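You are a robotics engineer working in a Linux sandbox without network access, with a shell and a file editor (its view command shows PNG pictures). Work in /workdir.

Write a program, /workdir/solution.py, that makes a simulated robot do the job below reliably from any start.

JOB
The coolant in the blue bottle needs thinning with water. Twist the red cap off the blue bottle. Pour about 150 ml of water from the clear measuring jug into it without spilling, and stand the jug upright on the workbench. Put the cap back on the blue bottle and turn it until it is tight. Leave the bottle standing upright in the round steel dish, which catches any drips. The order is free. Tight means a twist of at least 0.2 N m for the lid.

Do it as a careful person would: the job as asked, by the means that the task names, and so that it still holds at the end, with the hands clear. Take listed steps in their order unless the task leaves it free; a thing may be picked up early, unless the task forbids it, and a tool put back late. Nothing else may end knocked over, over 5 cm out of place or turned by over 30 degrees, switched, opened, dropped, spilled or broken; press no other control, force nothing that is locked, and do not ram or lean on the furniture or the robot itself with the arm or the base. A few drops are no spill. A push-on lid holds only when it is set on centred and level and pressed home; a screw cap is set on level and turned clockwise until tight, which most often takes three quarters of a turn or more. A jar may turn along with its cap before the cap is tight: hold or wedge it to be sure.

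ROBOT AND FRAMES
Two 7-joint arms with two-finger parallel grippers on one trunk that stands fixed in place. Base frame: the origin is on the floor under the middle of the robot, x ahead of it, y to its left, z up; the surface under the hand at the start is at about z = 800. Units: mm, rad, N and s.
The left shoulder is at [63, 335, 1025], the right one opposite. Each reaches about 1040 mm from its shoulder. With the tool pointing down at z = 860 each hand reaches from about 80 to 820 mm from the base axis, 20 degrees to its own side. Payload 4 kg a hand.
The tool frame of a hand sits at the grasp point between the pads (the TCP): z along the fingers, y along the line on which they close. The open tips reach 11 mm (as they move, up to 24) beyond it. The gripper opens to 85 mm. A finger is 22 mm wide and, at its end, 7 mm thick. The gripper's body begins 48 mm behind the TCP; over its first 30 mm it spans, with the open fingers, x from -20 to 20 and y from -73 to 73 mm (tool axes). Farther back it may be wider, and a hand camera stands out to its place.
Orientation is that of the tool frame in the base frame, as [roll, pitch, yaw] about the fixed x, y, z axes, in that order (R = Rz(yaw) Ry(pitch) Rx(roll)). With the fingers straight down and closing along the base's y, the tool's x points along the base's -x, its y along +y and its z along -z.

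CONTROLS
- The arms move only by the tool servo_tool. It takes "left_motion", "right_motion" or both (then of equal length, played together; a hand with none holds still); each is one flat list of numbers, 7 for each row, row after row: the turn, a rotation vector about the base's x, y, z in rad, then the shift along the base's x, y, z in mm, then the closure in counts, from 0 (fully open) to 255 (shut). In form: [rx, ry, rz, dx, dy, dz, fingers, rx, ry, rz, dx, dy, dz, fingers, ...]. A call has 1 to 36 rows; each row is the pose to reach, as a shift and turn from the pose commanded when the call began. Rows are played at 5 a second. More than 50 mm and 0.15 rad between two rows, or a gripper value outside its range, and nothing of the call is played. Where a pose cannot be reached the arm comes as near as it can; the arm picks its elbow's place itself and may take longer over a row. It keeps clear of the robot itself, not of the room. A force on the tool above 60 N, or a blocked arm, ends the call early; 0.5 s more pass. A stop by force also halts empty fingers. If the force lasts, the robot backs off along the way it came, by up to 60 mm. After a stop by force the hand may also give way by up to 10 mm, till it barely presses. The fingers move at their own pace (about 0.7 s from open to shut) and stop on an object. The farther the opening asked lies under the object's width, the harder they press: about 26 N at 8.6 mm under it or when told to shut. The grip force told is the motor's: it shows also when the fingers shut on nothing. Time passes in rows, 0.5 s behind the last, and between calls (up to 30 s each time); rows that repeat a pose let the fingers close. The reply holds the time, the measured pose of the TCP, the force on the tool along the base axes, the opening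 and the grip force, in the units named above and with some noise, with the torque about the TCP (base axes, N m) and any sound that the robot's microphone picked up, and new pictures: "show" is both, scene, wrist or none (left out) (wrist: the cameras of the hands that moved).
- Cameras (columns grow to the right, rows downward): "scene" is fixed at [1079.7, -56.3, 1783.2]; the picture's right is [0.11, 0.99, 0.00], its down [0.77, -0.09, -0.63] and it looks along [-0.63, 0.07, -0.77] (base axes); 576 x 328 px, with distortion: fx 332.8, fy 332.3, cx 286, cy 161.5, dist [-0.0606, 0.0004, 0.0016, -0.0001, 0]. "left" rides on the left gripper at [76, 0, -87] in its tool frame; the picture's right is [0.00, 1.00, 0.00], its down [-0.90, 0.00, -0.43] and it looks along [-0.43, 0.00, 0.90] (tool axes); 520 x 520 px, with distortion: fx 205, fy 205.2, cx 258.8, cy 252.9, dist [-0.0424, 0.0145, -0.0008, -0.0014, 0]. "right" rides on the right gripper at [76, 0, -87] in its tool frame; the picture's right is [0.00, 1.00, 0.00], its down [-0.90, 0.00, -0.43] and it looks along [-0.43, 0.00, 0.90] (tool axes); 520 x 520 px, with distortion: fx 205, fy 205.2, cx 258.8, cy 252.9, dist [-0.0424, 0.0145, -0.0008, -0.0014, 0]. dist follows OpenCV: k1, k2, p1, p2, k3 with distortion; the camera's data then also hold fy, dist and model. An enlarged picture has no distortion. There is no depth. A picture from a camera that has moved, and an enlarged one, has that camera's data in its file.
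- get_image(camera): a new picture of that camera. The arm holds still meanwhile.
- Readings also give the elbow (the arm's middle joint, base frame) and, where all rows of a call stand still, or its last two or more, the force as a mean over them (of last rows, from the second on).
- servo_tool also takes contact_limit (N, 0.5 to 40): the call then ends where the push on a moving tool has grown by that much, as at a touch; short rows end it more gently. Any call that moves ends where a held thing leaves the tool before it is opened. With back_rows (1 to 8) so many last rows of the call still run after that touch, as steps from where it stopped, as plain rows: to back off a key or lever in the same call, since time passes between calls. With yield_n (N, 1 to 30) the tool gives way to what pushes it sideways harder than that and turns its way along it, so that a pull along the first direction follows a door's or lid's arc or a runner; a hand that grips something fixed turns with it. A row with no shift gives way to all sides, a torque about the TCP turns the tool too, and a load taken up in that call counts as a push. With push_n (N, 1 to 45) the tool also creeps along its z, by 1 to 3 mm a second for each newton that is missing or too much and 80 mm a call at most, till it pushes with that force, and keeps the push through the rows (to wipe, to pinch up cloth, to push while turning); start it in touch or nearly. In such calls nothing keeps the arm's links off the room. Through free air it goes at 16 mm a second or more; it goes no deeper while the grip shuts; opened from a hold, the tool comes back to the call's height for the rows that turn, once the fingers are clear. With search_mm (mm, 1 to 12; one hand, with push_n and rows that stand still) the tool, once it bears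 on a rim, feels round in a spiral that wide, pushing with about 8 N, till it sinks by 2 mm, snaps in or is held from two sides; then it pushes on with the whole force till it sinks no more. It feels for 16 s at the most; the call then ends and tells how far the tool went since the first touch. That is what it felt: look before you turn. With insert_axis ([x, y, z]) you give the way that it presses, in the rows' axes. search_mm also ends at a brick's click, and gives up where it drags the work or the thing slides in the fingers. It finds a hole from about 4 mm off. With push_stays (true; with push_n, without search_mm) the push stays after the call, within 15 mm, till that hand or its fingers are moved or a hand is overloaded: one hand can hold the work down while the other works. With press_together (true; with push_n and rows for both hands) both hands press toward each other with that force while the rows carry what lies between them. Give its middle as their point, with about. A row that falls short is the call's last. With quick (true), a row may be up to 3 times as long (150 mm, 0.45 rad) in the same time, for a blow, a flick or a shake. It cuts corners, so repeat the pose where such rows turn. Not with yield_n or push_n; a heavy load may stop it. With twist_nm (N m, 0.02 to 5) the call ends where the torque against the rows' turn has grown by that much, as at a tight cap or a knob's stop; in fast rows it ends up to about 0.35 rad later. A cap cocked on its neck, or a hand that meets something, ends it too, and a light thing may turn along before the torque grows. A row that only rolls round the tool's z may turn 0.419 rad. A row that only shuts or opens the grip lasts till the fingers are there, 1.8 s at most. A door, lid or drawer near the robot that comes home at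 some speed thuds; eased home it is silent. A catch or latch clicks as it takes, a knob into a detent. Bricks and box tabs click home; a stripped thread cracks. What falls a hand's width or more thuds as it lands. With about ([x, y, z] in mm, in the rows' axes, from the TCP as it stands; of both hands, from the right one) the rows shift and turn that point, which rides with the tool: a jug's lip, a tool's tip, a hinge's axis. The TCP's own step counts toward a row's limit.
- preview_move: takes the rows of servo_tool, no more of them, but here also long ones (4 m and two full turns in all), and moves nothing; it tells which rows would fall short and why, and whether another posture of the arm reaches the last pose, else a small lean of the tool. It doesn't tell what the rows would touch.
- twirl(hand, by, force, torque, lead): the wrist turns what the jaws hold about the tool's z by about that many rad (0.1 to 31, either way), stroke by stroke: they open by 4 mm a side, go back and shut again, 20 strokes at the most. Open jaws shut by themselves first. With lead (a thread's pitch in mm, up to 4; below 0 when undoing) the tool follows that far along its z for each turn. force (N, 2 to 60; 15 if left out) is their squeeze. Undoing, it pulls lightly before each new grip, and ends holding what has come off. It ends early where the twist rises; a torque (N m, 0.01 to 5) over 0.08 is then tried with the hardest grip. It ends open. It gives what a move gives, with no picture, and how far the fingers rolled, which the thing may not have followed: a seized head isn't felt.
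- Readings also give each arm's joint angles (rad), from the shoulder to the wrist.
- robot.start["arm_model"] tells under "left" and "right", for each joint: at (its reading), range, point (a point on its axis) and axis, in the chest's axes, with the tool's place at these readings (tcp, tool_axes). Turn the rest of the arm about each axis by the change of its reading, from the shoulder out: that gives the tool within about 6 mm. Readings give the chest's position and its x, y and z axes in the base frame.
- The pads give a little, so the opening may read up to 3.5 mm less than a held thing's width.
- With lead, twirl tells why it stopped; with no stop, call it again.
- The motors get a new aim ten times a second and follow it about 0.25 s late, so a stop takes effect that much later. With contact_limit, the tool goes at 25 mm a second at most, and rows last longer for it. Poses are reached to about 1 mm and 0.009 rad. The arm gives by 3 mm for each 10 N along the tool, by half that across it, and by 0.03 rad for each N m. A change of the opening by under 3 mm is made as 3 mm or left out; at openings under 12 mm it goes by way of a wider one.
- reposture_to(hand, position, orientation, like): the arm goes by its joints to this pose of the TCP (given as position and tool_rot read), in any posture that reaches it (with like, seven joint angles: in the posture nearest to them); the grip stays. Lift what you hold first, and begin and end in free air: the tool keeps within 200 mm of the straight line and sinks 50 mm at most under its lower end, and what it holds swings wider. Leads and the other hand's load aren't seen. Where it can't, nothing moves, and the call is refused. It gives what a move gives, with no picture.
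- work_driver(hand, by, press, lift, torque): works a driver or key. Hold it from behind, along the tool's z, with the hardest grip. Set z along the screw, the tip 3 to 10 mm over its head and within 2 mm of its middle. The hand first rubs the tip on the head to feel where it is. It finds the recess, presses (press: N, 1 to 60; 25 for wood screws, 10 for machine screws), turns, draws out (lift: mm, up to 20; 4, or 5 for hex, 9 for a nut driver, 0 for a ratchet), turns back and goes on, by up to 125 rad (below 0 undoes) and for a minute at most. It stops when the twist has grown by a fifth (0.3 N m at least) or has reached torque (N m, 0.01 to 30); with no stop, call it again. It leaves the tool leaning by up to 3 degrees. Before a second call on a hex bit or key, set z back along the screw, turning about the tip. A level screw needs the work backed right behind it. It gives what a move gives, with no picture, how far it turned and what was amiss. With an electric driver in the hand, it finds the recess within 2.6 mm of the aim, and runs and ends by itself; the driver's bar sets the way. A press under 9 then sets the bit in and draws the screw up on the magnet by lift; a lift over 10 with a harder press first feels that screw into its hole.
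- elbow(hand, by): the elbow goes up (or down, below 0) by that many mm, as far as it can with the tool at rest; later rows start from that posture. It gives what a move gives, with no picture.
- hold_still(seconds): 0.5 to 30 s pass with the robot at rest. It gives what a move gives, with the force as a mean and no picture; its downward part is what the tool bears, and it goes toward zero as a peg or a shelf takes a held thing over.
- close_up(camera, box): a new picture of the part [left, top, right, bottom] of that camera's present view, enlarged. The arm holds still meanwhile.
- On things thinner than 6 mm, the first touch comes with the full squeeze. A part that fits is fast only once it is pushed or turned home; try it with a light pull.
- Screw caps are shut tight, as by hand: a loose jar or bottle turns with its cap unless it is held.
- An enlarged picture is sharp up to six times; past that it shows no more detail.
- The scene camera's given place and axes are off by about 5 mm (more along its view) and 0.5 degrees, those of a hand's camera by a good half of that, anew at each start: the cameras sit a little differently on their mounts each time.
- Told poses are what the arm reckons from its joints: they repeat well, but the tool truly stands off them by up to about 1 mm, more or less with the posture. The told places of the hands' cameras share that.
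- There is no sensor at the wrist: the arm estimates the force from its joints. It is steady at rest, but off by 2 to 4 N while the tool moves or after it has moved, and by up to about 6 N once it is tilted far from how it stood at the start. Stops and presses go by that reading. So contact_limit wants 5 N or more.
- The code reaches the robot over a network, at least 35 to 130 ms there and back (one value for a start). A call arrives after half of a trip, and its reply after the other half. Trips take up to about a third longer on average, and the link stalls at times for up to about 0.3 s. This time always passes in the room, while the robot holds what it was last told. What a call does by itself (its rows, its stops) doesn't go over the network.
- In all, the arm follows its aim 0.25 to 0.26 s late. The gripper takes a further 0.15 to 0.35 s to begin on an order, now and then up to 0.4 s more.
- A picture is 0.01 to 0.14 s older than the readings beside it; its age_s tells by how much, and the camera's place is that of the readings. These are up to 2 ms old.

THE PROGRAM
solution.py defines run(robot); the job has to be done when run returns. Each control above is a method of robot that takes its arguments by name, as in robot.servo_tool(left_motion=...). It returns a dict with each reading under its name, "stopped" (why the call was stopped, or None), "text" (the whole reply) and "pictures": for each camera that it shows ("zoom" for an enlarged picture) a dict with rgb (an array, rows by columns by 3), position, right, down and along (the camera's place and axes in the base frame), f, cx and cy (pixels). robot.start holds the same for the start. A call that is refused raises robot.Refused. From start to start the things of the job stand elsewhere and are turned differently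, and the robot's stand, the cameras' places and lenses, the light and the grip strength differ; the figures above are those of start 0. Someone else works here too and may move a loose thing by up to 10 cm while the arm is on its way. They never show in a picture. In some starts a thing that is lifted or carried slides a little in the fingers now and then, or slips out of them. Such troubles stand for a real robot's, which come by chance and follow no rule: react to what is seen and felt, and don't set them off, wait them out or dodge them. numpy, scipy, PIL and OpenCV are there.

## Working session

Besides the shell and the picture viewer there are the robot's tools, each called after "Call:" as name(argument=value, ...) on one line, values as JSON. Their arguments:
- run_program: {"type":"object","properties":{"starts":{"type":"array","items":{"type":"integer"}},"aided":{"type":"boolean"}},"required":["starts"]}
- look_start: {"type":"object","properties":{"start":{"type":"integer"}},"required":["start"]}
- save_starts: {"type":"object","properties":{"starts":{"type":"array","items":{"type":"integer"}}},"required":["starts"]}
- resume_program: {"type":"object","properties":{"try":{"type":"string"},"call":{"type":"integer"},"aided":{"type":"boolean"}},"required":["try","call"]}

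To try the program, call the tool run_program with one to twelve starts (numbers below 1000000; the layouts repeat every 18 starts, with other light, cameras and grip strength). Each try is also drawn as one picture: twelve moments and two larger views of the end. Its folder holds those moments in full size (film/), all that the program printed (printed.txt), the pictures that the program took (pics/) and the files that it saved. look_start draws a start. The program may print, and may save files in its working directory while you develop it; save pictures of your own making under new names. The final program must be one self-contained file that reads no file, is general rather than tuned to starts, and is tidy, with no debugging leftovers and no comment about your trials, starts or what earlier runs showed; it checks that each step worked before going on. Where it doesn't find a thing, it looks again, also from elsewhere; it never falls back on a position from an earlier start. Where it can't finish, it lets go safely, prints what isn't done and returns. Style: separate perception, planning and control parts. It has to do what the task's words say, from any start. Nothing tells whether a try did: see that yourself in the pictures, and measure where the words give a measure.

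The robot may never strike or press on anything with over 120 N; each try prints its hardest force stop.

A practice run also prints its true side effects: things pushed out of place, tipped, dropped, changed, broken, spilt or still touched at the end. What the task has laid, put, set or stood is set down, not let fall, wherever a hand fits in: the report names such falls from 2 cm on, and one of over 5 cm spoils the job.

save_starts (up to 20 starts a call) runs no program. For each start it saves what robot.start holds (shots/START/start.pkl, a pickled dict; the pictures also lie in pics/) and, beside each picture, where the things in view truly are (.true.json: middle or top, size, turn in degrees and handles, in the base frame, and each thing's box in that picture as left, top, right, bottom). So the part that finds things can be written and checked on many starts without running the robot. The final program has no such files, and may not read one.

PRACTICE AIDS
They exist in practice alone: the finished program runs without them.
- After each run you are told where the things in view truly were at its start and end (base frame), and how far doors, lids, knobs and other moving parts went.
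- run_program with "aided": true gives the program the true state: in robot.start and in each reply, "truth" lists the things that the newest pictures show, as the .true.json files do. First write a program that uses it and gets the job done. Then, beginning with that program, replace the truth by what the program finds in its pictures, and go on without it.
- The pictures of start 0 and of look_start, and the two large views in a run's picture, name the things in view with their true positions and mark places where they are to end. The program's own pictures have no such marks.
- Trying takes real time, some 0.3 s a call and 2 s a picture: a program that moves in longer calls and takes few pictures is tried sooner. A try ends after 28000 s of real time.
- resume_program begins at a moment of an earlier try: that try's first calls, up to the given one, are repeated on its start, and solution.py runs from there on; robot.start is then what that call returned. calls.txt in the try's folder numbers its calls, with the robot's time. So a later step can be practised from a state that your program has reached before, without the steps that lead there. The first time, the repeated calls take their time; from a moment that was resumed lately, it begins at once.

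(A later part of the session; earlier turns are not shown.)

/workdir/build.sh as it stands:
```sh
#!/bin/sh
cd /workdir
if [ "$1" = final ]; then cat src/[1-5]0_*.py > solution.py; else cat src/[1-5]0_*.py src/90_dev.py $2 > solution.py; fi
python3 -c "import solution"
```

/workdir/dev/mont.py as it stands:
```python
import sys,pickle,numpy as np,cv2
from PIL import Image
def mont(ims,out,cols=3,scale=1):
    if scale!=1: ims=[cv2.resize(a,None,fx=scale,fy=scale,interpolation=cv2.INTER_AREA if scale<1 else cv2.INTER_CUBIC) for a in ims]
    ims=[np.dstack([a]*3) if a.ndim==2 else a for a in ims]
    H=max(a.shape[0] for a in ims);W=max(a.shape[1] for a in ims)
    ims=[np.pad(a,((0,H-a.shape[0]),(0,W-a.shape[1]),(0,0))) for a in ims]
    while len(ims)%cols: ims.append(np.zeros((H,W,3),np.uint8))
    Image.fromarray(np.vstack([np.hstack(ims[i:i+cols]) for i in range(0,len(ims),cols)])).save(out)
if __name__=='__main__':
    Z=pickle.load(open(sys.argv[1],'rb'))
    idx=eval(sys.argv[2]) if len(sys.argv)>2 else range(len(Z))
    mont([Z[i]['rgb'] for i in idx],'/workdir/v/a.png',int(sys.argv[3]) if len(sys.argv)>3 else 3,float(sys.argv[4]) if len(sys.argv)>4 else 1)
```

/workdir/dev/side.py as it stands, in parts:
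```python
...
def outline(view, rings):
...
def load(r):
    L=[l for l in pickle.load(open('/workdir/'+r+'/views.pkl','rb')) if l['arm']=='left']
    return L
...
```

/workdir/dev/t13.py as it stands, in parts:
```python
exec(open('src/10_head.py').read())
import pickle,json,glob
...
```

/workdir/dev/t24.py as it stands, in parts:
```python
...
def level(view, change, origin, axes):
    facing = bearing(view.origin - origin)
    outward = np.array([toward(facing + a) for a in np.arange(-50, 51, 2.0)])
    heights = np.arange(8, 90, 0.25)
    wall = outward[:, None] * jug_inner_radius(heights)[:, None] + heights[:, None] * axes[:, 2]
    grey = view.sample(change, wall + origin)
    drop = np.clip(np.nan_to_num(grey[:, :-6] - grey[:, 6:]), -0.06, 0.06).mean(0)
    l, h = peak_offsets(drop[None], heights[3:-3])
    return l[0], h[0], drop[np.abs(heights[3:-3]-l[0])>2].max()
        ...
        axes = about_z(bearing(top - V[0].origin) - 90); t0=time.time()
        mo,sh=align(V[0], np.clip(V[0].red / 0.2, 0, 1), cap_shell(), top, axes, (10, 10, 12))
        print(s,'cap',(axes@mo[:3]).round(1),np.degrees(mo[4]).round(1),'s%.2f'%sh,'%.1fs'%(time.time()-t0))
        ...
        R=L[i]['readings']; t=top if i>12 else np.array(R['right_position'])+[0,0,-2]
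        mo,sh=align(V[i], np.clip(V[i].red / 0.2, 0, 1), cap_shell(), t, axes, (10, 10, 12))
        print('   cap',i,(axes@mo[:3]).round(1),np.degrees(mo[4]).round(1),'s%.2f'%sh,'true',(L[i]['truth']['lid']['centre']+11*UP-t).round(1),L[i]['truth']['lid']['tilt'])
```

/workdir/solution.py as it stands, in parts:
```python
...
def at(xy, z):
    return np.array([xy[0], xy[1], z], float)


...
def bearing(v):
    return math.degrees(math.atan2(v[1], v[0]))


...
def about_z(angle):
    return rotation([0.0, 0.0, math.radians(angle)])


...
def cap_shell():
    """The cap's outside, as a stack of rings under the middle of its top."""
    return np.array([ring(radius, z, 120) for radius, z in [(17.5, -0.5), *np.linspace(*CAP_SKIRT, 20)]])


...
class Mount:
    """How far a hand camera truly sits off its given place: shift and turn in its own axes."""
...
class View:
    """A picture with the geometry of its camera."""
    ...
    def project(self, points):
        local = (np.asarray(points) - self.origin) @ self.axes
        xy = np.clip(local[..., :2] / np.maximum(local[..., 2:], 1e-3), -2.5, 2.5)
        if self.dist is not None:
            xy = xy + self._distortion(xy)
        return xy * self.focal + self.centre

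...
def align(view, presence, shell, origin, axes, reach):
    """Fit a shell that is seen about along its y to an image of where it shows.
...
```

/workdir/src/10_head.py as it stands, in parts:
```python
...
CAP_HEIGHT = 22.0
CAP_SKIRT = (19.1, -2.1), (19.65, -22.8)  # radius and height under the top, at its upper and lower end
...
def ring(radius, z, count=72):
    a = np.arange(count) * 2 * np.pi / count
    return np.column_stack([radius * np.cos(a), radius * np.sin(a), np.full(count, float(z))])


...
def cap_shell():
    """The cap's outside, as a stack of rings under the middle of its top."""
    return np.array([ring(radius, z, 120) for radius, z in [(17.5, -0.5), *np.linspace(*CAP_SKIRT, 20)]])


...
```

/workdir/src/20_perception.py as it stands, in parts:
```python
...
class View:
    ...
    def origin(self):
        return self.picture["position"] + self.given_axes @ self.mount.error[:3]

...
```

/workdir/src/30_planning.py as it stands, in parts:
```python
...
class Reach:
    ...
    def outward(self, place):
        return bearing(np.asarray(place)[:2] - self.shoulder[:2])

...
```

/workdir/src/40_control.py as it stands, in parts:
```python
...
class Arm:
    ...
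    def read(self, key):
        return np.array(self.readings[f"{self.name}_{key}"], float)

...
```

```bash
cd /workdir && cat > dev/t25.py <<'EOF'
from side import load
from solution import *
from mont import mont
ims=[]
for s in (24,22,20):
    L=load(f'runs/020_start{s}'); m=Mount(); V=View(L[0]['pic'],m)
    top=at(L[0]['truth']['coolant bottle']['centre'],1026)
    for k in range(2):
        axes = about_z(bearing(top - V.origin) - 90)
        mo,sh=align(V, np.clip(V.red / 0.2, 0, 1), cap_shell(), top, axes, (10, 10, 12))
        m.error[:3]-=(axes@mo[:3])@V.given_axes
    W=cap_shell()@axes.T+top; k,n=outline(V,W); im=np.array(L[0]['pic']['rgb']).copy()
    im[...,2]=np.uint8(np.clip(V.red/.2,0,1)*255)
    for p in V.project(np.vstack(W)[k]): cv2.circle(im,tuple(np.int32(np.round(p))),1,(0,255,0),-1)
    ims.append(im[130:450,90:430])
mont(ims,'v/a.png',3,1.3)
EOF
python3 dev/t25.py
```

```text
(no output)
```

View /workdir/v/a.png

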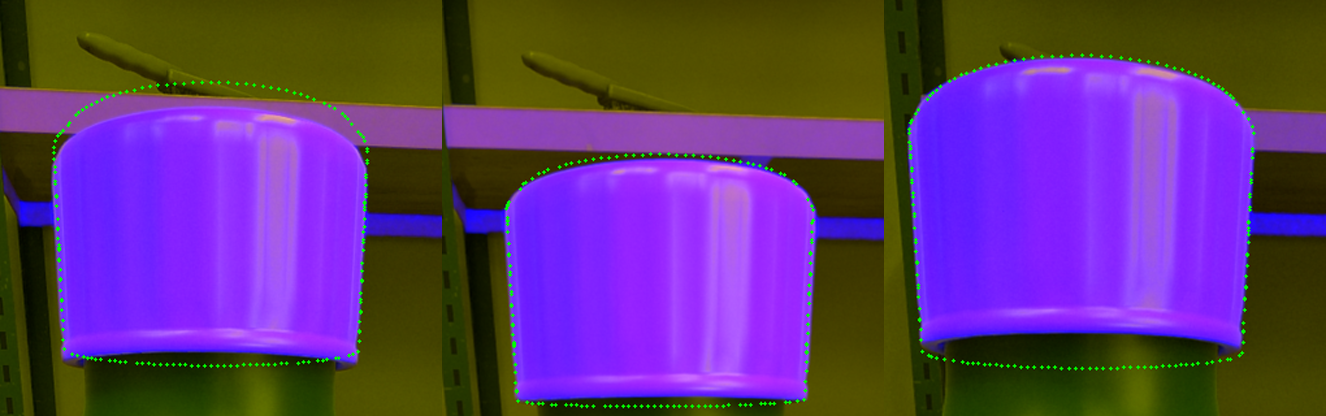

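```bash
cd /workdir && python3 - <<'EOF'
p='src/10_head.py'; s=open(p).read()
s=s.replace('''    return np.array([ring(radius, z, 120) for radius, z in [(17.5, -0.5), *np.linspace(*CAP_SKIRT, 20)]])''',
'''    profile = [(17.3, 0.0), (18.6, -0.7), *np.linspace((19.1, -2.0), (19.5, -19.0), 16), (20.0, -20.5), (19.7, -CAP_HEIGHT)]
    return np.array([ring(radius, z, 120) for radius, z in profile])''')
open(p,'w').write(s)
s=open('dev/t24.py').read()
s=s.replace("np.clip(V[0].red / 0.2, 0, 1), cap_shell()","np.clip(5*V[0].red -.5, 0, 1), cap_shell()[:,60:]")
s=s.replace("np.clip(V[i].red / 0.2, 0, 1), cap_shell()","np.clip(5*V[i].red -.5, 0, 1), cap_shell()[:,(0 if i==12 else 60):]")
s=s.replace("""    wall = outward[:, None] * jug""","""    side = np.where(origin[2] + heights > view.origin[2], 1, -1)[:, None]
    wall = side * outward[:, None] * jug""")
open('dev/t24.py','w').write(s)
EOF
./build.sh dev; python3 dev/t24.py | grep -v "^    [349] "
```

```text
24 cap [ 2.  -0.3  4.2] 0.4 s0.96 0.4s
24 cap [ 0. -0.  0.] 0.3 s0.98 0.4s
    5 [-0.5 -0.6 -2.3] -0.09 s0.79 err [ 0.8 -0.9 -0.8] L 48.44 0.048 0.013 V 351 true0 330 0.5s
    6 [ 0.5 -1.3 -0.8] 0.14 s0.86 err [ 1.9 -1.7  0.2]  0.4s
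    7 [-0.8  1.3 -0.5] 0.15 s0.94 err [1.1 1.2 0.8]  0.3s
    8 [-0.1  0.1 -1. ] 0.06 s0.87 err [1.4 0.  0.4]  0.3s
    10 [-0.4 -0.5 -1.8] 0.28 s0.76 err [ 1.  -0.9 -0.6] L 30.12 0.060 0.013 V 203 true0 330 0.4s
    11 [-0.5 -0.5 -1.8] 0.3 s0.74 err [ 0.9 -0.8 -0.5] L 30.12 0.060 0.014 V 203 true0 330 0.4s
   cap 12 [ 1.1 -0.3  0.1] -0.3 s0.89 true [ 0.4 -0.5  0.9] 0
   cap 13 [0.3 0.6 2.6] 0.6 s0.70 true [0. 0. 4.] 0
   cap 14 [-0.3  0.1 -0. ] 0.8 s0.97 true [0. 1. 1.] 0
43 cap [ 1.6 -1.5  0.3] 0.2 s0.95 0.3s
43 cap [-0. -0.  0.] 0.3 s0.96 0.3s
    5 [  1.7  -4.  -11.1] 4.87 s0.85 err [ 2.  -0.3  0.6] L 48.30 0.060 0.010 V 350 true0 339 0.6s
    6 [  1.2  -3.1 -10.8] 4.73 s0.80 err [1.2 0.6 0.9]  0.4s
22 cap [-0.3 -0.2 -0.8] -0.4 s0.99 0.3s
22 cap [-0. -0.  0.] -0.4 s1.00 0.3s
    5 [-2.3 -0.3 -1.7] -0.56 s0.71 err [-0.4 -0.7 -1.2] L 44.23 0.043 0.013 V 316 true0 301 0.5s
    6 [-1.  -2.  -0.6] -0.14 s0.82 err [ 1.4 -2.5 -0.4]  0.5s
    7 [-0.9  0.2 -0.9] -0.05 s0.89 err [ 1.6  0.4 -0.5]  0.4s
    8 [-0.4 -0.2 -0.1] -0.15 s0.85 err [ 1.  -0.2  0.5]  0.4s
    10 [-2.  -0.6 -1.3] -0.27 s0.76 err [-0.3 -1.  -0.7] L 25.38 0.060 0.014 V 166 true0 301 0.4s
    11 [-2.1 -0.6 -1.4] -0.27 s0.74 err [-0.3 -1.  -0.8] L 25.62 0.060 0.015 V 168 true0 301 0.4s
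   cap 12 [ 0.8 -0.3  0.6] -0.9 s0.91 true [1.2 0.1 0.2] 0
   cap 13 [0.  0.6 3. ] 0.3 s0.72 true [0. 0. 4.] 0
   cap 14 [-0.2  0.3 -0. ] 0.1 s0.98 true [0. 0. 1.] 0
26 cap [1.9 1.9 5.4] 0.5 s0.96 0.3s
26 cap [ 0.   0.1 -0. ] 0.4 s0.96 0.3s
    5 [-0.8 -0.6 -1.4] -0.3 s0.75 err [ 1.3 -0.2 -1.4] L 52.97 0.049 0.013 V 389 true0 368 0.4s
    6 [ 1.1 -1.1 -0.1] -0.46 s0.79 err [ 2.7 -1.  -0.3]  0.3s
    7 [ 0.2  0.7 -0.6] -0.36 s0.83 err [ 1.2  0.5 -0.7]  0.3s
    8 [0.6 0.1 0.6] -0.6 s0.90 err [1.3 0.  0.5]  0.3s
    10 [-0.7 -0.2 -1.4] -0.42 s0.73 err [ 0.7 -0.5 -1. ] L 36.33 0.057 0.012 V 252 true0 368 0.4s
    11 [-0.6 -0.2 -1.4] -0.44 s0.72 err [ 0.8 -0.5 -0.9] L 36.31 0.058 0.013 V 252 true0 368 0.4s
   cap 12 [ 0.7  0.1 -0.3] -0.6 s0.89 true [ 0.5  0.  -0.4] 0
   cap 13 [0.9 0.9 2.9] 0.3 s0.71 true [1. 0. 4.] 0
   cap 14 [0.1 0.3 0. ] 0.1 s0.95 true [0. 0. 1.] 0
20 cap [2.8 6.3 3.6] 0.9 s0.96 0.4s
20 cap [ 0.1  0.5 -0.2] 0.8 s0.97 0.4s
    5 [-0.6 -2.2 -3.2] 1.48 s0.87 err [ 1.1 -1.4 -0.6] L 41.76 0.041 0.009 V 296 true0 284 0.4s
    6 [-0.  -2.  -3.2] 1.5 s0.82 err [ 0.2 -0.4 -0.3]  0.3s
```

```bash
cd /workdir && cat build.sh && wc -l src/* && cat src/10_head.py src/20_perception.py
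```

```text
#!/bin/sh
cd /workdir
if [ "$1" = final ]; then cat src/[1-5]0_*.py > solution.py; else cat src/[1-5]0_*.py src/90_dev.py $2 > solution.py; fi
python3 -c "import solution"
  141 src/10_head.py
  454 src/20_perception.py
  205 src/30_planning.py
  146 src/40_control.py
  376 src/50_job.py
   76 src/90_dev.py
 1398 total
"""Thin the coolant: uncap the bottle, pour 150 ml of water in, recap it, stand it in the dish.

Units are mm, degrees, N and ml; places are in the base frame unless said otherwise.
"""
import math
import warnings
from dataclasses import dataclass
from functools import cached_property
from itertools import product

import cv2
import numpy as np
from scipy.ndimage import distance_transform_edt, map_coordinates
from scipy.optimize import least_squares
from scipy.spatial.transform import Rotation

# ----------------------------------------------------------------------------------------------
# The job and the shapes of its things
# ----------------------------------------------------------------------------------------------

DOSE = 150.0
BENCH = 800.0

CAP_HEIGHT = 22.0
CAP_SKIRT = (19.1, -2.1), (19.65, -22.8)  # radius and height under the top, at its upper and lower end
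BOTTLE_LENGTH, BOTTLE_WIDTH = 117.0, 58.0
SHOULDER_HEIGHT, MOUTH_HEIGHT, BOTTLE_HEIGHT = 145.0, 223.0, 226.0

DISH_RADIUS, DISH_HEIGHT, DISH_FLOOR = 74.0, 42.0, 14.0

# The jug's own frame: origin under the middle of its body, x toward the spout, z up.
JUG_HEIGHT, JUG_FLOOR, RIM_RADIUS = 145.0, 3.5, 58.2
SPOUT_LENGTH, SPOUT_WIDTH, SPOUT_DEPTH = 12.1, 17.0, 27.0
HANDLE_REACH, HANDLE_TOP, HANDLE_WIDTH = 100.0, 135.0, 21.0
LIP = np.array([72.5, 0.0, 144.5])

UP = np.array([0.0, 0.0, 1.0])


class Failed(Exception):
    """A step did not work and cannot be put right."""


def unit(v):
    return np.asarray(v, float) / np.linalg.norm(v)


def wrap(angle):
    return (angle + 180.0) % 360.0 - 180.0


def at(xy, z):
    return np.array([xy[0], xy[1], z], float)


def toward(angle):
    return np.array([math.cos(math.radians(angle)), math.sin(math.radians(angle)), 0.0])


def bearing(v):
    return math.degrees(math.atan2(v[1], v[0]))


def gap(a, b):
    """Distance between two places as seen from above."""
    return math.hypot(a[0] - b[0], a[1] - b[1])


def rotation(vector):
    return Rotation.from_rotvec(vector).as_matrix()


def turn_between(old, new):
    return Rotation.from_matrix(new @ old.T).as_rotvec()


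def about_y(angle):
    return rotation([0.0, math.radians(angle), 0.0])


def about_z(angle):
    return rotation([0.0, 0.0, math.radians(angle)])


def ring(radius, z, count=72):
    a = np.arange(count) * 2 * np.pi / count
    return np.column_stack([radius * np.cos(a), radius * np.sin(a), np.full(count, float(z))])


def jug_inner_radius(height):
    return 48.2 + 0.064 * height


def spout_bulge(count):
    return SPOUT_LENGTH * np.exp(-(wrap(np.arange(count) * 360.0 / count) / SPOUT_WIDTH) ** 2)


def jug_shell():
    """The jug's outside without the handle, as a stack of rings."""
    rings = [ring(46.5, 0.0, 120), ring(49.1, 1.0, 120)]
    for z in np.linspace(2.9, JUG_HEIGHT + 0.4, 58):
        flare = 1.06 * max(1 - (JUG_HEIGHT - z) / SPOUT_DEPTH, 0)
        rings.append(ring(50.4 + 0.066 * z + flare * spout_bulge(120), z, 120))
    return np.array(rings)


def cap_shell():
    """The cap's outside, as a stack of rings under the middle of its top."""
    profile = [(17.3, 0.0), (18.6, -0.7), *np.linspace((19.1, -2.0), (19.5, -19.0), 16), (20.0, -20.5), (19.7, -CAP_HEIGHT)]
    return np.array([ring(radius, z, 120) for radius, z in profile])


def jug_rim(count=180):
    """The rim's middle line and its outward normals, in the jug's frame."""
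    points = ring(RIM_RADIUS + spout_bulge(count), JUG_HEIGHT, count)
    normals = np.cross(np.roll(points, -1, 0) - np.roll(points, 1, 0), UP)
    return points, normals / np.linalg.norm(normals, axis=1, keepdims=True)


def bottle_outline(place, yaw):
    """Points whose hull is the standing bottle."""
    circle = ring(1.0, 0.0, 24)
    body = np.sign(circle) * np.abs(circle) ** 0.4 * [BOTTLE_LENGTH / 2, BOTTLE_WIDTH / 2, 0]
    points = np.vstack([body, body + SHOULDER_HEIGHT * UP, body * [0.7, 0.85, 0] + 185 * UP,
                        cap_shell()[1] + BOTTLE_HEIGHT * UP])
    return points @ about_z(yaw).T + at(place, BENCH)


@dataclass
class Bottle:
    place: np.ndarray
    yaw: float


@dataclass
class Jug:
    place: np.ndarray
    yaw: float
    score: float


# ----------------------------------------------------------------------------------------------
# Perception: from pictures to places
# ----------------------------------------------------------------------------------------------

def read_pixels(image, pixels):
    return map_coordinates(image, [pixels[..., 1], pixels[..., 0]], order=1, cval=np.nan)


class Mount:
    """How far a hand camera truly sits off its given place: shift and turn in its own axes."""

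    def __init__(self):
        self.error = np.zeros(6)


class View:
    """A picture with the geometry of its camera."""

    def __init__(self, picture, mount):
        self.picture, self.mount = picture, mount
        self.focal = np.array([picture["f"], picture.get("fy", picture["f"])], float)
        self.centre = np.array([picture["cx"], picture["cy"]], float)
        self.dist = picture.get("dist")
        given = np.column_stack([picture["right"], picture["down"], picture["along"]])
        self.given_axes = Rotation.from_matrix(given).as_matrix()

    @property
    def origin(self):
        return self.picture["position"] + self.given_axes @ self.mount.error[:3]

    @property
    def axes(self):
        return self.given_axes @ rotation(self.mount.error[3:])

    def _distortion(self, xy):
        k1, k2, p1, p2, k3 = self.dist
        x, y = xy[..., 0], xy[..., 1]
        r2 = x * x + y * y
        radial = r2 * (k1 + r2 * (k2 + r2 * k3))
        return np.stack([x * radial + 2 * p1 * x * y + p2 * (r2 + 2 * x * x),
                         y * radial + p1 * (r2 + 2 * y * y) + 2 * p2 * x * y], -1)

    def project(self, points):
        local = (np.asarray(points) - self.origin) @ self.axes
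        xy = np.clip(local[..., :2] / np.maximum(local[..., 2:], 1e-3), -2.5, 2.5)
        if self.dist is not None:
            xy = xy + self._distortion(xy)
        return xy * self.focal + self.centre

    def rays(self, pixels):
        xy = seen = (np.asarray(pixels, float) - self.centre) / self.focal
        for _ in range(0 if self.dist is None else 8):
            xy = seen - self._distortion(xy)
        return np.concatenate([xy, np.ones_like(xy[..., :1])], -1) @ self.axes.T

    def on_plane(self, pixels, z):
        rays, origin = self.rays(pixels), self.origin
        return origin + rays * (z - origin[2]) / rays[..., 2:]

    def scale(self, point):
        """Pixels for each mm at a point."""
        return self.focal[0] / max((point - self.origin) @ self.axes[:, 2], 1.0)

    def sample(self, image, points):
        """An image's values where these points show; NaN outside the picture."""
        return read_pixels(image, self.project(points))

    def silhouette(self, points):
        mask = np.zeros(self.smooth.shape[:2], np.uint8)
        hull = cv2.convexHull(np.round(self.project(points) * 8).astype(np.int32))
        return cv2.fillConvexPoly(mask, hull, 1, shift=3)

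    def change_since(self, before):
        """How much brighter each pixel is than in an earlier picture from the same place."""
        height, width = self.smooth.shape[:2]
        pixels = np.stack(np.meshgrid(np.arange(width), np.arange(height)), -1)
        where = np.float32(before.project(before.origin + 1000 * self.rays(pixels)))
        old = cv2.remap(before.smooth, where, None, cv2.INTER_LINEAR, borderMode=cv2.BORDER_REPLICATE)
        exposure = np.median((self.smooth + 5) / (old + 5))
        return cv2.GaussianBlur(np.log((self.smooth + 40) / (exposure * old + 40)).mean(2), (0, 0), 1.0)

    @cached_property
    def smooth(self):
        rgb = np.asarray(self.picture["rgb"], np.float32)
        return cv2.GaussianBlur(rgb, (0, 0), 1.0 if self.dist is None else 0.6)

    @cached_property
    def red(self):
        r, g, b = cv2.split(self.smooth)
        return np.minimum(r - g, r - 2 * g + b) / (r + g + b + 30)

    @cached_property
    def blue(self):
        r, g, b = cv2.split(self.smooth)
        return np.minimum(b - r, 2 * (b - g)) / (r + g + b + 30)

    @cached_property
    def haze(self):
        """Blue against yellow: low on wood, raised by clear plastic, water and steel."""
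        r, g, b = cv2.split(self.smooth)
        return np.minimum((b + 2) / ((r + g) / 2 + 2), 1.2)

    @cached_property
    def light(self):
        return np.log(self.smooth.mean(2) + 12)

    @cached_property
    def warmth(self):
        """Red against green: higher on wood than on steel or on the floor."""
        r, g, _ = cv2.split(cv2.GaussianBlur(self.smooth, (0, 0), 0.7))
        return np.log((r + 2) / (g + 2))

    @cached_property
    def fingers(self):
        """Where the camera's own gripper hides the room."""
        dark = (self.smooth.max(2) < 75) & (self.haze > 0.8)
        dark[:int(self.centre[1])] = False
        _, labels = cv2.connectedComponents(dark.astype(np.uint8))
        own = np.isin(labels, labels[-10:]) & dark
        return cv2.dilate(own.astype(np.uint8), np.ones((15, 15), np.uint8)) > 0


class Grid:
    """A square of the room as seen from straight above."""

    def __init__(self, centre, half, step):
        self.step = step
        ticks = np.arange(-half, half + step / 2, step)
        self.xy = np.stack(np.meshgrid(ticks + centre[0], ticks + centre[1], indexing="ij"), -1)

    def points(self, z):
        return np.concatenate([self.xy, np.full_like(self.xy[..., :1], z)], -1)

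    def band_mean(self, image, inner, outer):
        """Round each cell, the mean of the known values between two radii, and their share."""
        n = int(outer / self.step) + 1
        radius = np.hypot(*np.mgrid[-n:n + 1, -n:n + 1]) * self.step
        kernel = ((radius >= inner) & (radius <= outer)).astype(np.float32)
        kernel /= kernel.sum()
        known = np.isfinite(image).astype(np.float32)
        share = cv2.filter2D(known, -1, kernel, borderType=cv2.BORDER_CONSTANT)
        total = cv2.filter2D(np.nan_to_num(image).astype(np.float32), -1, kernel,
                             borderType=cv2.BORDER_CONSTANT)
        return total / np.maximum(share, 1e-3), share

    def peaks(self, score, floor, spacing, count):
        score, found = score.copy(), []
        while len(found) < count and score.max() > floor:
            place = self.xy[np.unravel_index(score.argmax(), score.shape)]
            found.append(place)
            score[np.linalg.norm(self.xy - place, axis=-1) < spacing] = -np.inf
        return found


def blobs(mask, least):
    contours, _ = cv2.findContours(mask.astype(np.uint8), cv2.RETR_EXTERNAL, cv2.CHAIN_APPROX_NONE)
    return [c[:, 0].astype(float) for c in contours if cv2.contourArea(c) >= least]


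def peak_offsets(profiles, offsets):
    """For each profile, where it peaks and how high."""
    profiles = np.nan_to_num(profiles)
    rows = np.arange(len(profiles))
    k = profiles[:, 1:-1].argmax(1) + 1
    before, top, after = profiles[rows, k - 1], profiles[rows, k], profiles[rows, k + 1]
    fraction = np.clip(0.5 * (after - before) / np.maximum(2 * top - before - after, 1e-6), -1, 1)
    return offsets[k] + fraction * (offsets[1] - offsets[0]), top


# The cap and the bottle

def cap_misfit(view, contour, top):
    """How far the rays of a contour pass outside an upright cap with this top."""
    radii, heights = zip(*CAP_SKIRT)
    upper, lower = (view.on_plane(contour, top[2] + z)[:, :2] - top[:2] for z in heights)
    along = lower - upper
    share = np.clip(-(upper * along).sum(1) / np.maximum((along * along).sum(1), 1e-9), 0, 1)
    return np.linalg.norm(upper + share[:, None] * along, axis=1) - np.interp(share, (0, 1), radii)


def find_caps(view, top_z):
    """Every red thing that has the outline of the cap with its top at this height."""
    caps = []
    for contour in blobs(cv2.morphologyEx(np.uint8(view.red > 0.1), cv2.MORPH_CLOSE, np.ones((3, 3))), 25):
        if view.rays(contour)[:, 2].max() > -0.3:
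            continue
        guess = view.on_plane(contour.mean(0), top_z - CAP_HEIGHT / 2)
        size = math.sqrt(cv2.contourArea(np.float32(contour))) / view.scale(guess)
        if not 20 < size < 70:
            continue
        contour = contour[::len(contour) // 120 + 1]
        fit = least_squares(lambda xy: cap_misfit(view, contour, at(xy, top_z)), guess[:2],
                            loss="cauchy", f_scale=1.0)
        if np.mean(np.abs(fit.fun) < 2.0 + 1.0 / view.scale(guess)) > 0.6:
            caps.append((at(fit.x, top_z), contour))
    return caps


def find_bottle(view):
    """The red cap that stands on a blue body, and how that body is turned."""
    blue = view.blue > 0.1
    best = None
    for top, contour in find_caps(view, BENCH + BOTTLE_HEIGHT):
        def overlap(yaw):
            inside = view.silhouette(bottle_outline(top, yaw)) > 0
            return (blue[inside].sum() - 0.2 * inside.sum()) / view.scale(top) ** 2
        coarse = max(range(0, 180, 10), key=overlap)
        yaws = coarse + np.arange(-10, 11.0)
        scores = np.array([overlap(yaw) for yaw in yaws])
        if scores.max() > 300 and (best is None or scores.max() > best[0]):
            best = scores.max(), Bottle(top[:2], yaws[scores > 0.99 * scores.max()].mean())


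def calibrate(mount, sightings, top):
    """Find a camera's mount error from outlines of one cap, seen from several sides."""
    spread = np.array([3.0, 3.0, 4.0, 0.006, 0.006, 0.006])

    def residuals(x):
        mount.error = x[:6] * spread
        place = at(x[6:], top[2])
        outlines = [cap_misfit(view, contour, place) for view, contour in sightings]
        return np.concatenate(outlines + [0.5 * x[:6]])

    fit = least_squares(residuals, np.r_[mount.error / spread, top[:2]], loss="soft_l1", f_scale=0.5)
    residuals(fit.x)
    return fit.x[6:], np.median(np.abs(fit.fun))


# The jug and the dish

def grey_discs(view, grid, radius):
    """How much each cell looks like the middle of a grey disc that lies a little over wood."""
    hidden = view.fingers | (view.blue > 0.1)
    image = view.sample(np.where(hidden, np.nan, view.haze), grid.points(BENCH + DISH_HEIGHT))
    core, _ = grid.band_mean(image, 0, 0.6 * radius)
    inside, seen_inside = grid.band_mean(image, 0.6 * radius, radius - 4)
    outside, seen_outside = grid.band_mean(image, radius + 4, radius + 18)
    seen = np.clip(3 * np.minimum(seen_inside, seen_outside) - 1, 0, 1)
    return seen * (np.minimum(core, inside) - outside)


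def likely_dishes(view, grid):
    return grid.peaks(grey_discs(view, grid, DISH_RADIUS), 0.1, 80, 3)


def likely_jugs(view, grid):
    """Places where there may be a disc of water, smaller than the dish."""
    water, dish = grey_discs(view, grid, jug_inner_radius(DISH_HEIGHT)), grey_discs(view, grid, DISH_RADIUS)
    for place in grid.peaks(dish, 0.18, 80, 1):
        water[np.linalg.norm(grid.xy - place, axis=-1) < DISH_RADIUS + 20] = 0
    return grid.peaks(water, 0.04, 60, 8)


def rim_ridge(view, points, normals):
    """How much paler the picture is on a line than on both sides of it."""
    side = normals * max(2.2, 1.5 / view.scale(points.reshape(-1, 3).mean(0)))
    ridges = [view.sample(image, points) - np.maximum(view.sample(image, points - side), view.sample(image, points + side))
              for image in (view.haze, 0.3 * view.light)]
    return np.nan_to_num(np.maximum(*ridges))


def find_jug(view, near, reach, yaws=np.arange(0, 360, 3.0)):
    """Fit the rim, with its spout, and the handle to a close view from above."""
    z = BENCH + JUG_HEIGHT
    grid = Grid(near, reach + 70, 1.0)
    image = np.nan_to_num(view.sample(view.haze, grid.points(z)), nan=1.0).astype(np.float32)
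    ridge = np.minimum(cv2.morphologyEx(image, cv2.MORPH_TOPHAT, np.ones((6, 6))), 0.06)
    votes = (grid.band_mean(ridge, RIM_RADIUS - 1.5, RIM_RADIUS + 1.5)[0]
             - grid.band_mean(ridge, RIM_RADIUS + 3, RIM_RADIUS + 7)[0])
    votes[np.linalg.norm(grid.xy - near[:2], axis=-1) > reach] = -1
    fits = [fit_jug(view, place, yaws) for place in grid.peaks(votes, 0.0, 10, 3)]
    best = max(fits, key=lambda jug: jug.score, default=None)
    return best if best and best.score > 0.5 else None


def fit_jug(view, place, yaws):
    rim, normals = jug_rim()
    offsets = np.arange(-4, 4.1, 0.25)
    along = np.linspace(RIM_RADIUS + 8, HANDLE_REACH - 10, 8)
    handle = np.stack(np.meshgrid(-along, [-16, -6, 0, 6, 16], [HANDLE_TOP], indexing="ij"), -1)[:, :, 0]

    def profiles(place, yaw, part=slice(None)):
        turn = about_z(yaw)
        outward = (normals[part] @ turn.T)[:, None]
        line = (rim[part] @ turn.T + at(place, BENCH))[:, None]
        return rim_ridge(view, line + offsets[:, None] * outward, outward)

    def evidence(yaw):
        spout = np.clip(profiles(place, yaw, np.arange(-8, 9))[:, 8:-8].max(1), 0, 0.04).mean()
        grey = view.sample(view.haze, handle @ about_z(yaw).T + at(place, BENCH))
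        raised = np.nan_to_num(grey[:, 1:4].mean(1) - np.maximum(grey[:, 0], grey[:, 4]))
        return spout + 0.5 * np.clip(raised, -0.03, 0.08).mean()

    yaw = max(yaws, key=evidence)
    for _ in range(3):
        shift, height = peak_offsets(profiles(place, yaw), offsets)
        turn = about_z(yaw)
        outward, line = normals @ turn.T, rim @ turn.T
        lever = np.cross(line, outward)[:, 2] * math.pi / 180
        terms = np.column_stack([outward[:, :2], lever, np.ones(len(rim))])
        weight = np.clip(height / 0.03, 0, 1)
        fit = least_squares(lambda x: weight * (terms @ x - shift), np.zeros(4), loss="cauchy", f_scale=0.3)
        place, yaw = place + fit.x[:2], yaw + fit.x[2]
    score = np.mean((height > 0.012) & (np.abs(terms @ fit.x - shift) < 0.8))
    return Jug(place, wrap(yaw), score)


def water_level(view, jug):
    """Height of the water's edge on the jug's far wall, seen through the opening."""
    away = bearing(jug.place - view.origin[:2])
    outward = np.array([toward(away + a) for a in np.arange(-55, 56, 2.0)])
    heights = np.arange(6, 110, 0.25)
    wall = outward[:, None] * jug_inner_radius(heights)[:, None] + heights[:, None] * UP
    grey = view.sample(view.haze, wall + at(jug.place, BENCH))
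    drop = np.clip(np.nan_to_num(grey[:, :-16] - grey[:, 16:]), -0.2, 0.3)
    level, height = peak_offsets(drop.mean(0)[None], heights[8:-8])
    return level[0], height[0]


def find_dish(view, near, reach):
    """The middle of the dish's rim in a close view."""
    z = BENCH + DISH_HEIGHT
    grid = Grid(near, reach + 100, 2.0)
    image = view.sample(view.haze, grid.points(z))
    votes = (grid.band_mean(image, DISH_RADIUS - 10, DISH_RADIUS - 2)[0]
             - grid.band_mean(image, DISH_RADIUS + 2, DISH_RADIUS + 10)[0])
    votes[np.linalg.norm(grid.xy - near[:2], axis=-1) > reach] = -1
    outward = ring(1.0, 0.0, 120)
    offsets = np.arange(-8, 8.1, 0.5)
    best = None
    for place in grid.peaks(votes, 0.0, 15, 3):
        for _ in range(3):
            line = outward[:, None] * (DISH_RADIUS + offsets)[:, None] + at(place, z)
            grey = view.sample(view.haze, line)
            shift, height = peak_offsets(grey[:, :-6] - grey[:, 6:], offsets[3:-3])
            terms = np.column_stack([outward[:, :2], np.ones(len(outward))])
            weight = np.clip(height / 0.15, 0, 1)
            fit = least_squares(lambda x: np.r_[weight * (terms @ x - shift), x[2]], np.zeros(3),
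                                loss="cauchy", f_scale=0.7)
            place = place + fit.x[:2]
        score = np.mean((height > 0.06) & (np.abs(terms @ fit.x - shift) < 1.5))
        if best is None or score > best[1]:
            best = place, score
    return best[0] if best and best[1] > 0.4 else None


# Things seen from the side

def outline(view, shell):
    """Which points of a stack of rings lie on its outline, and the way outward there in the picture."""
    mask = np.max([view.silhouette(np.vstack(pair)) for pair in zip(shell, shell[1:])], axis=0)
    pixels = view.project(np.vstack(shell))
    depth = read_pixels(distance_transform_edt(mask), pixels)
    near_edge = np.argsort(depth)[:np.sum(depth < 1.5)]
    chosen = near_edge[np.unique(pixels[near_edge] // 5, axis=0, return_index=True)[1]]
    slopes = np.gradient(cv2.GaussianBlur(np.float32(mask), (0, 0), 3))
    outward = -np.column_stack([read_pixels(slope, pixels[chosen]) for slope in slopes[::-1]])
    return chosen, outward / np.maximum(np.linalg.norm(outward, axis=1, keepdims=True), 1e-9)


def align(view, presence, shell, origin, axes, reach):
    """Fit a shell that is seen about along its y to an image of where it shows.

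    It is sought within a reach along its x and z and round its y. Returns its shift and turn in
    its own axes, and the share of its outline that was found.
    """
    spread = np.array([reach[0], 3.0, reach[1], 0.005, math.radians(reach[2]), 0.005])
    scale = view.scale(origin)
    offsets = np.arange(-5, 5.1, 0.25) * scale

    def placed(points, motion):
        return (points @ rotation(motion[3:]).T + motion[:3]) @ axes.T + origin

    def contrast(motion):
        pixels = view.project(placed(points, motion))
        band = np.arange(1, 8)[:, None, None] * scale * outward
        return np.nan_to_num(read_pixels(presence, pixels - band) - read_pixels(presence, pixels + band)).mean()

    def misfit(motion):
        return ((view.project(placed(points, motion)) - edge) * outward).sum(1) / scale

    def residuals(x):
        error = 2 * misfit(x * spread)
        return np.r_[np.clip(2 * height, 0, 1) * np.sign(error) * np.sqrt(np.log1p(error ** 2)), 2 * x]

    motion = np.zeros(6)
    for first in (True, False, False, False):
        chosen, outward = outline(view, placed(shell, motion))
        points = np.vstack(shell)[chosen]
        if len(points) < 20:
            return motion, 0.0
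        if first:
            ranges = [np.arange(-limit, limit + 1, 2.0) for limit in reach]
            motion = max((np.array([x, 0, z, 0, math.radians(turn), 0]) for x, z, turn in product(*ranges)), key=contrast)
            continue
        pixels = view.project(placed(points, motion))
        sums = np.cumsum(read_pixels(presence, pixels[:, None] + offsets[:, None] * outward[:, None]), 1)
        steps = (2 * sums[:, 6:-6] - sums[:, :-12] - sums[:, 12:]) / 6
        shift, height = peak_offsets(steps, offsets[6:-6] + scale / 8)
        edge = pixels + shift[:, None] * outward
        motion = least_squares(residuals, motion / spread).x * spread
    return motion, np.mean((np.abs(misfit(motion)) < 1) & (height > 0.15))


def find_cap_from_side(view, top):
    """The place of the cap's top and its lean across the view; None if it is not about there."""
    axes = about_z(bearing(top - view.origin) - 90)
    motion, share = align(view, np.clip(view.red / 0.2, 0, 1), cap_shell(), top, axes, (10, 10, 12))
    return (top + axes @ motion[:3], math.degrees(motion[4])) if share > 0.3 else None


def find_held_jug(view, change, grip, axes, pivot):
    """How the jug has shifted and pitched about its grip; None if it is not seen."""
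    motion, share = align(view, np.tanh(np.abs(change) / 0.05), jug_shell() - pivot, grip, axes, (8, 22, 6))
    return motion if share > 0.55 else None


# The bench

class BenchMap:
    """Where the bench is bare wood, the bottle left aside."""

    def __init__(self, views, bottle):
        self.grid = grid = Grid(bottle.place, 450, 5.0)
        cells = grid.points(BENCH)
        distance = np.linalg.norm(grid.xy - bottle.place, axis=-1)
        bare, taken = distance < 130, np.zeros(distance.shape, bool)
        for view in views:
            outline = view.silhouette(bottle_outline(bottle.place, bottle.yaw))
            hidden = view.fingers | (cv2.dilate(outline, np.ones((17, 17))) > 0)
            warmth = view.sample(np.where(hidden, np.nan, view.warmth), cells)
            wood = np.nanpercentile(warmth[distance < 200], 55)
            bare |= np.isfinite(warmth)
            taken |= (warmth < wood - 0.065) | (warmth > wood + 0.25)
        count, labels = cv2.connectedComponents(np.uint8(taken))
        taken &= np.bincount(labels.ravel(), minlength=count)[labels] > 4
        bulky = cv2.morphologyEx(np.uint8(taken), cv2.MORPH_OPEN, np.ones((7, 7)))
        self._clear = distance_transform_edt(bare & ~taken) * grid.step
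        self._clear_of_bulk = distance_transform_edt(bulky == 0) * grid.step

    def _look_up(self, table, places):
        index = (np.asarray(places)[..., :2] - self.grid.xy[0, 0]) / self.grid.step
        return map_coordinates(table, [index[..., 0], index[..., 1]], order=1, cval=0.0)

    def room(self, places):
        """How far bare wood reaches round these places."""
        return self._look_up(self._clear, places)

    def headroom(self, places):
        """The same, with slim things that lie flat counted as bare."""
        return self._look_up(self._clear_of_bulk, places)
```

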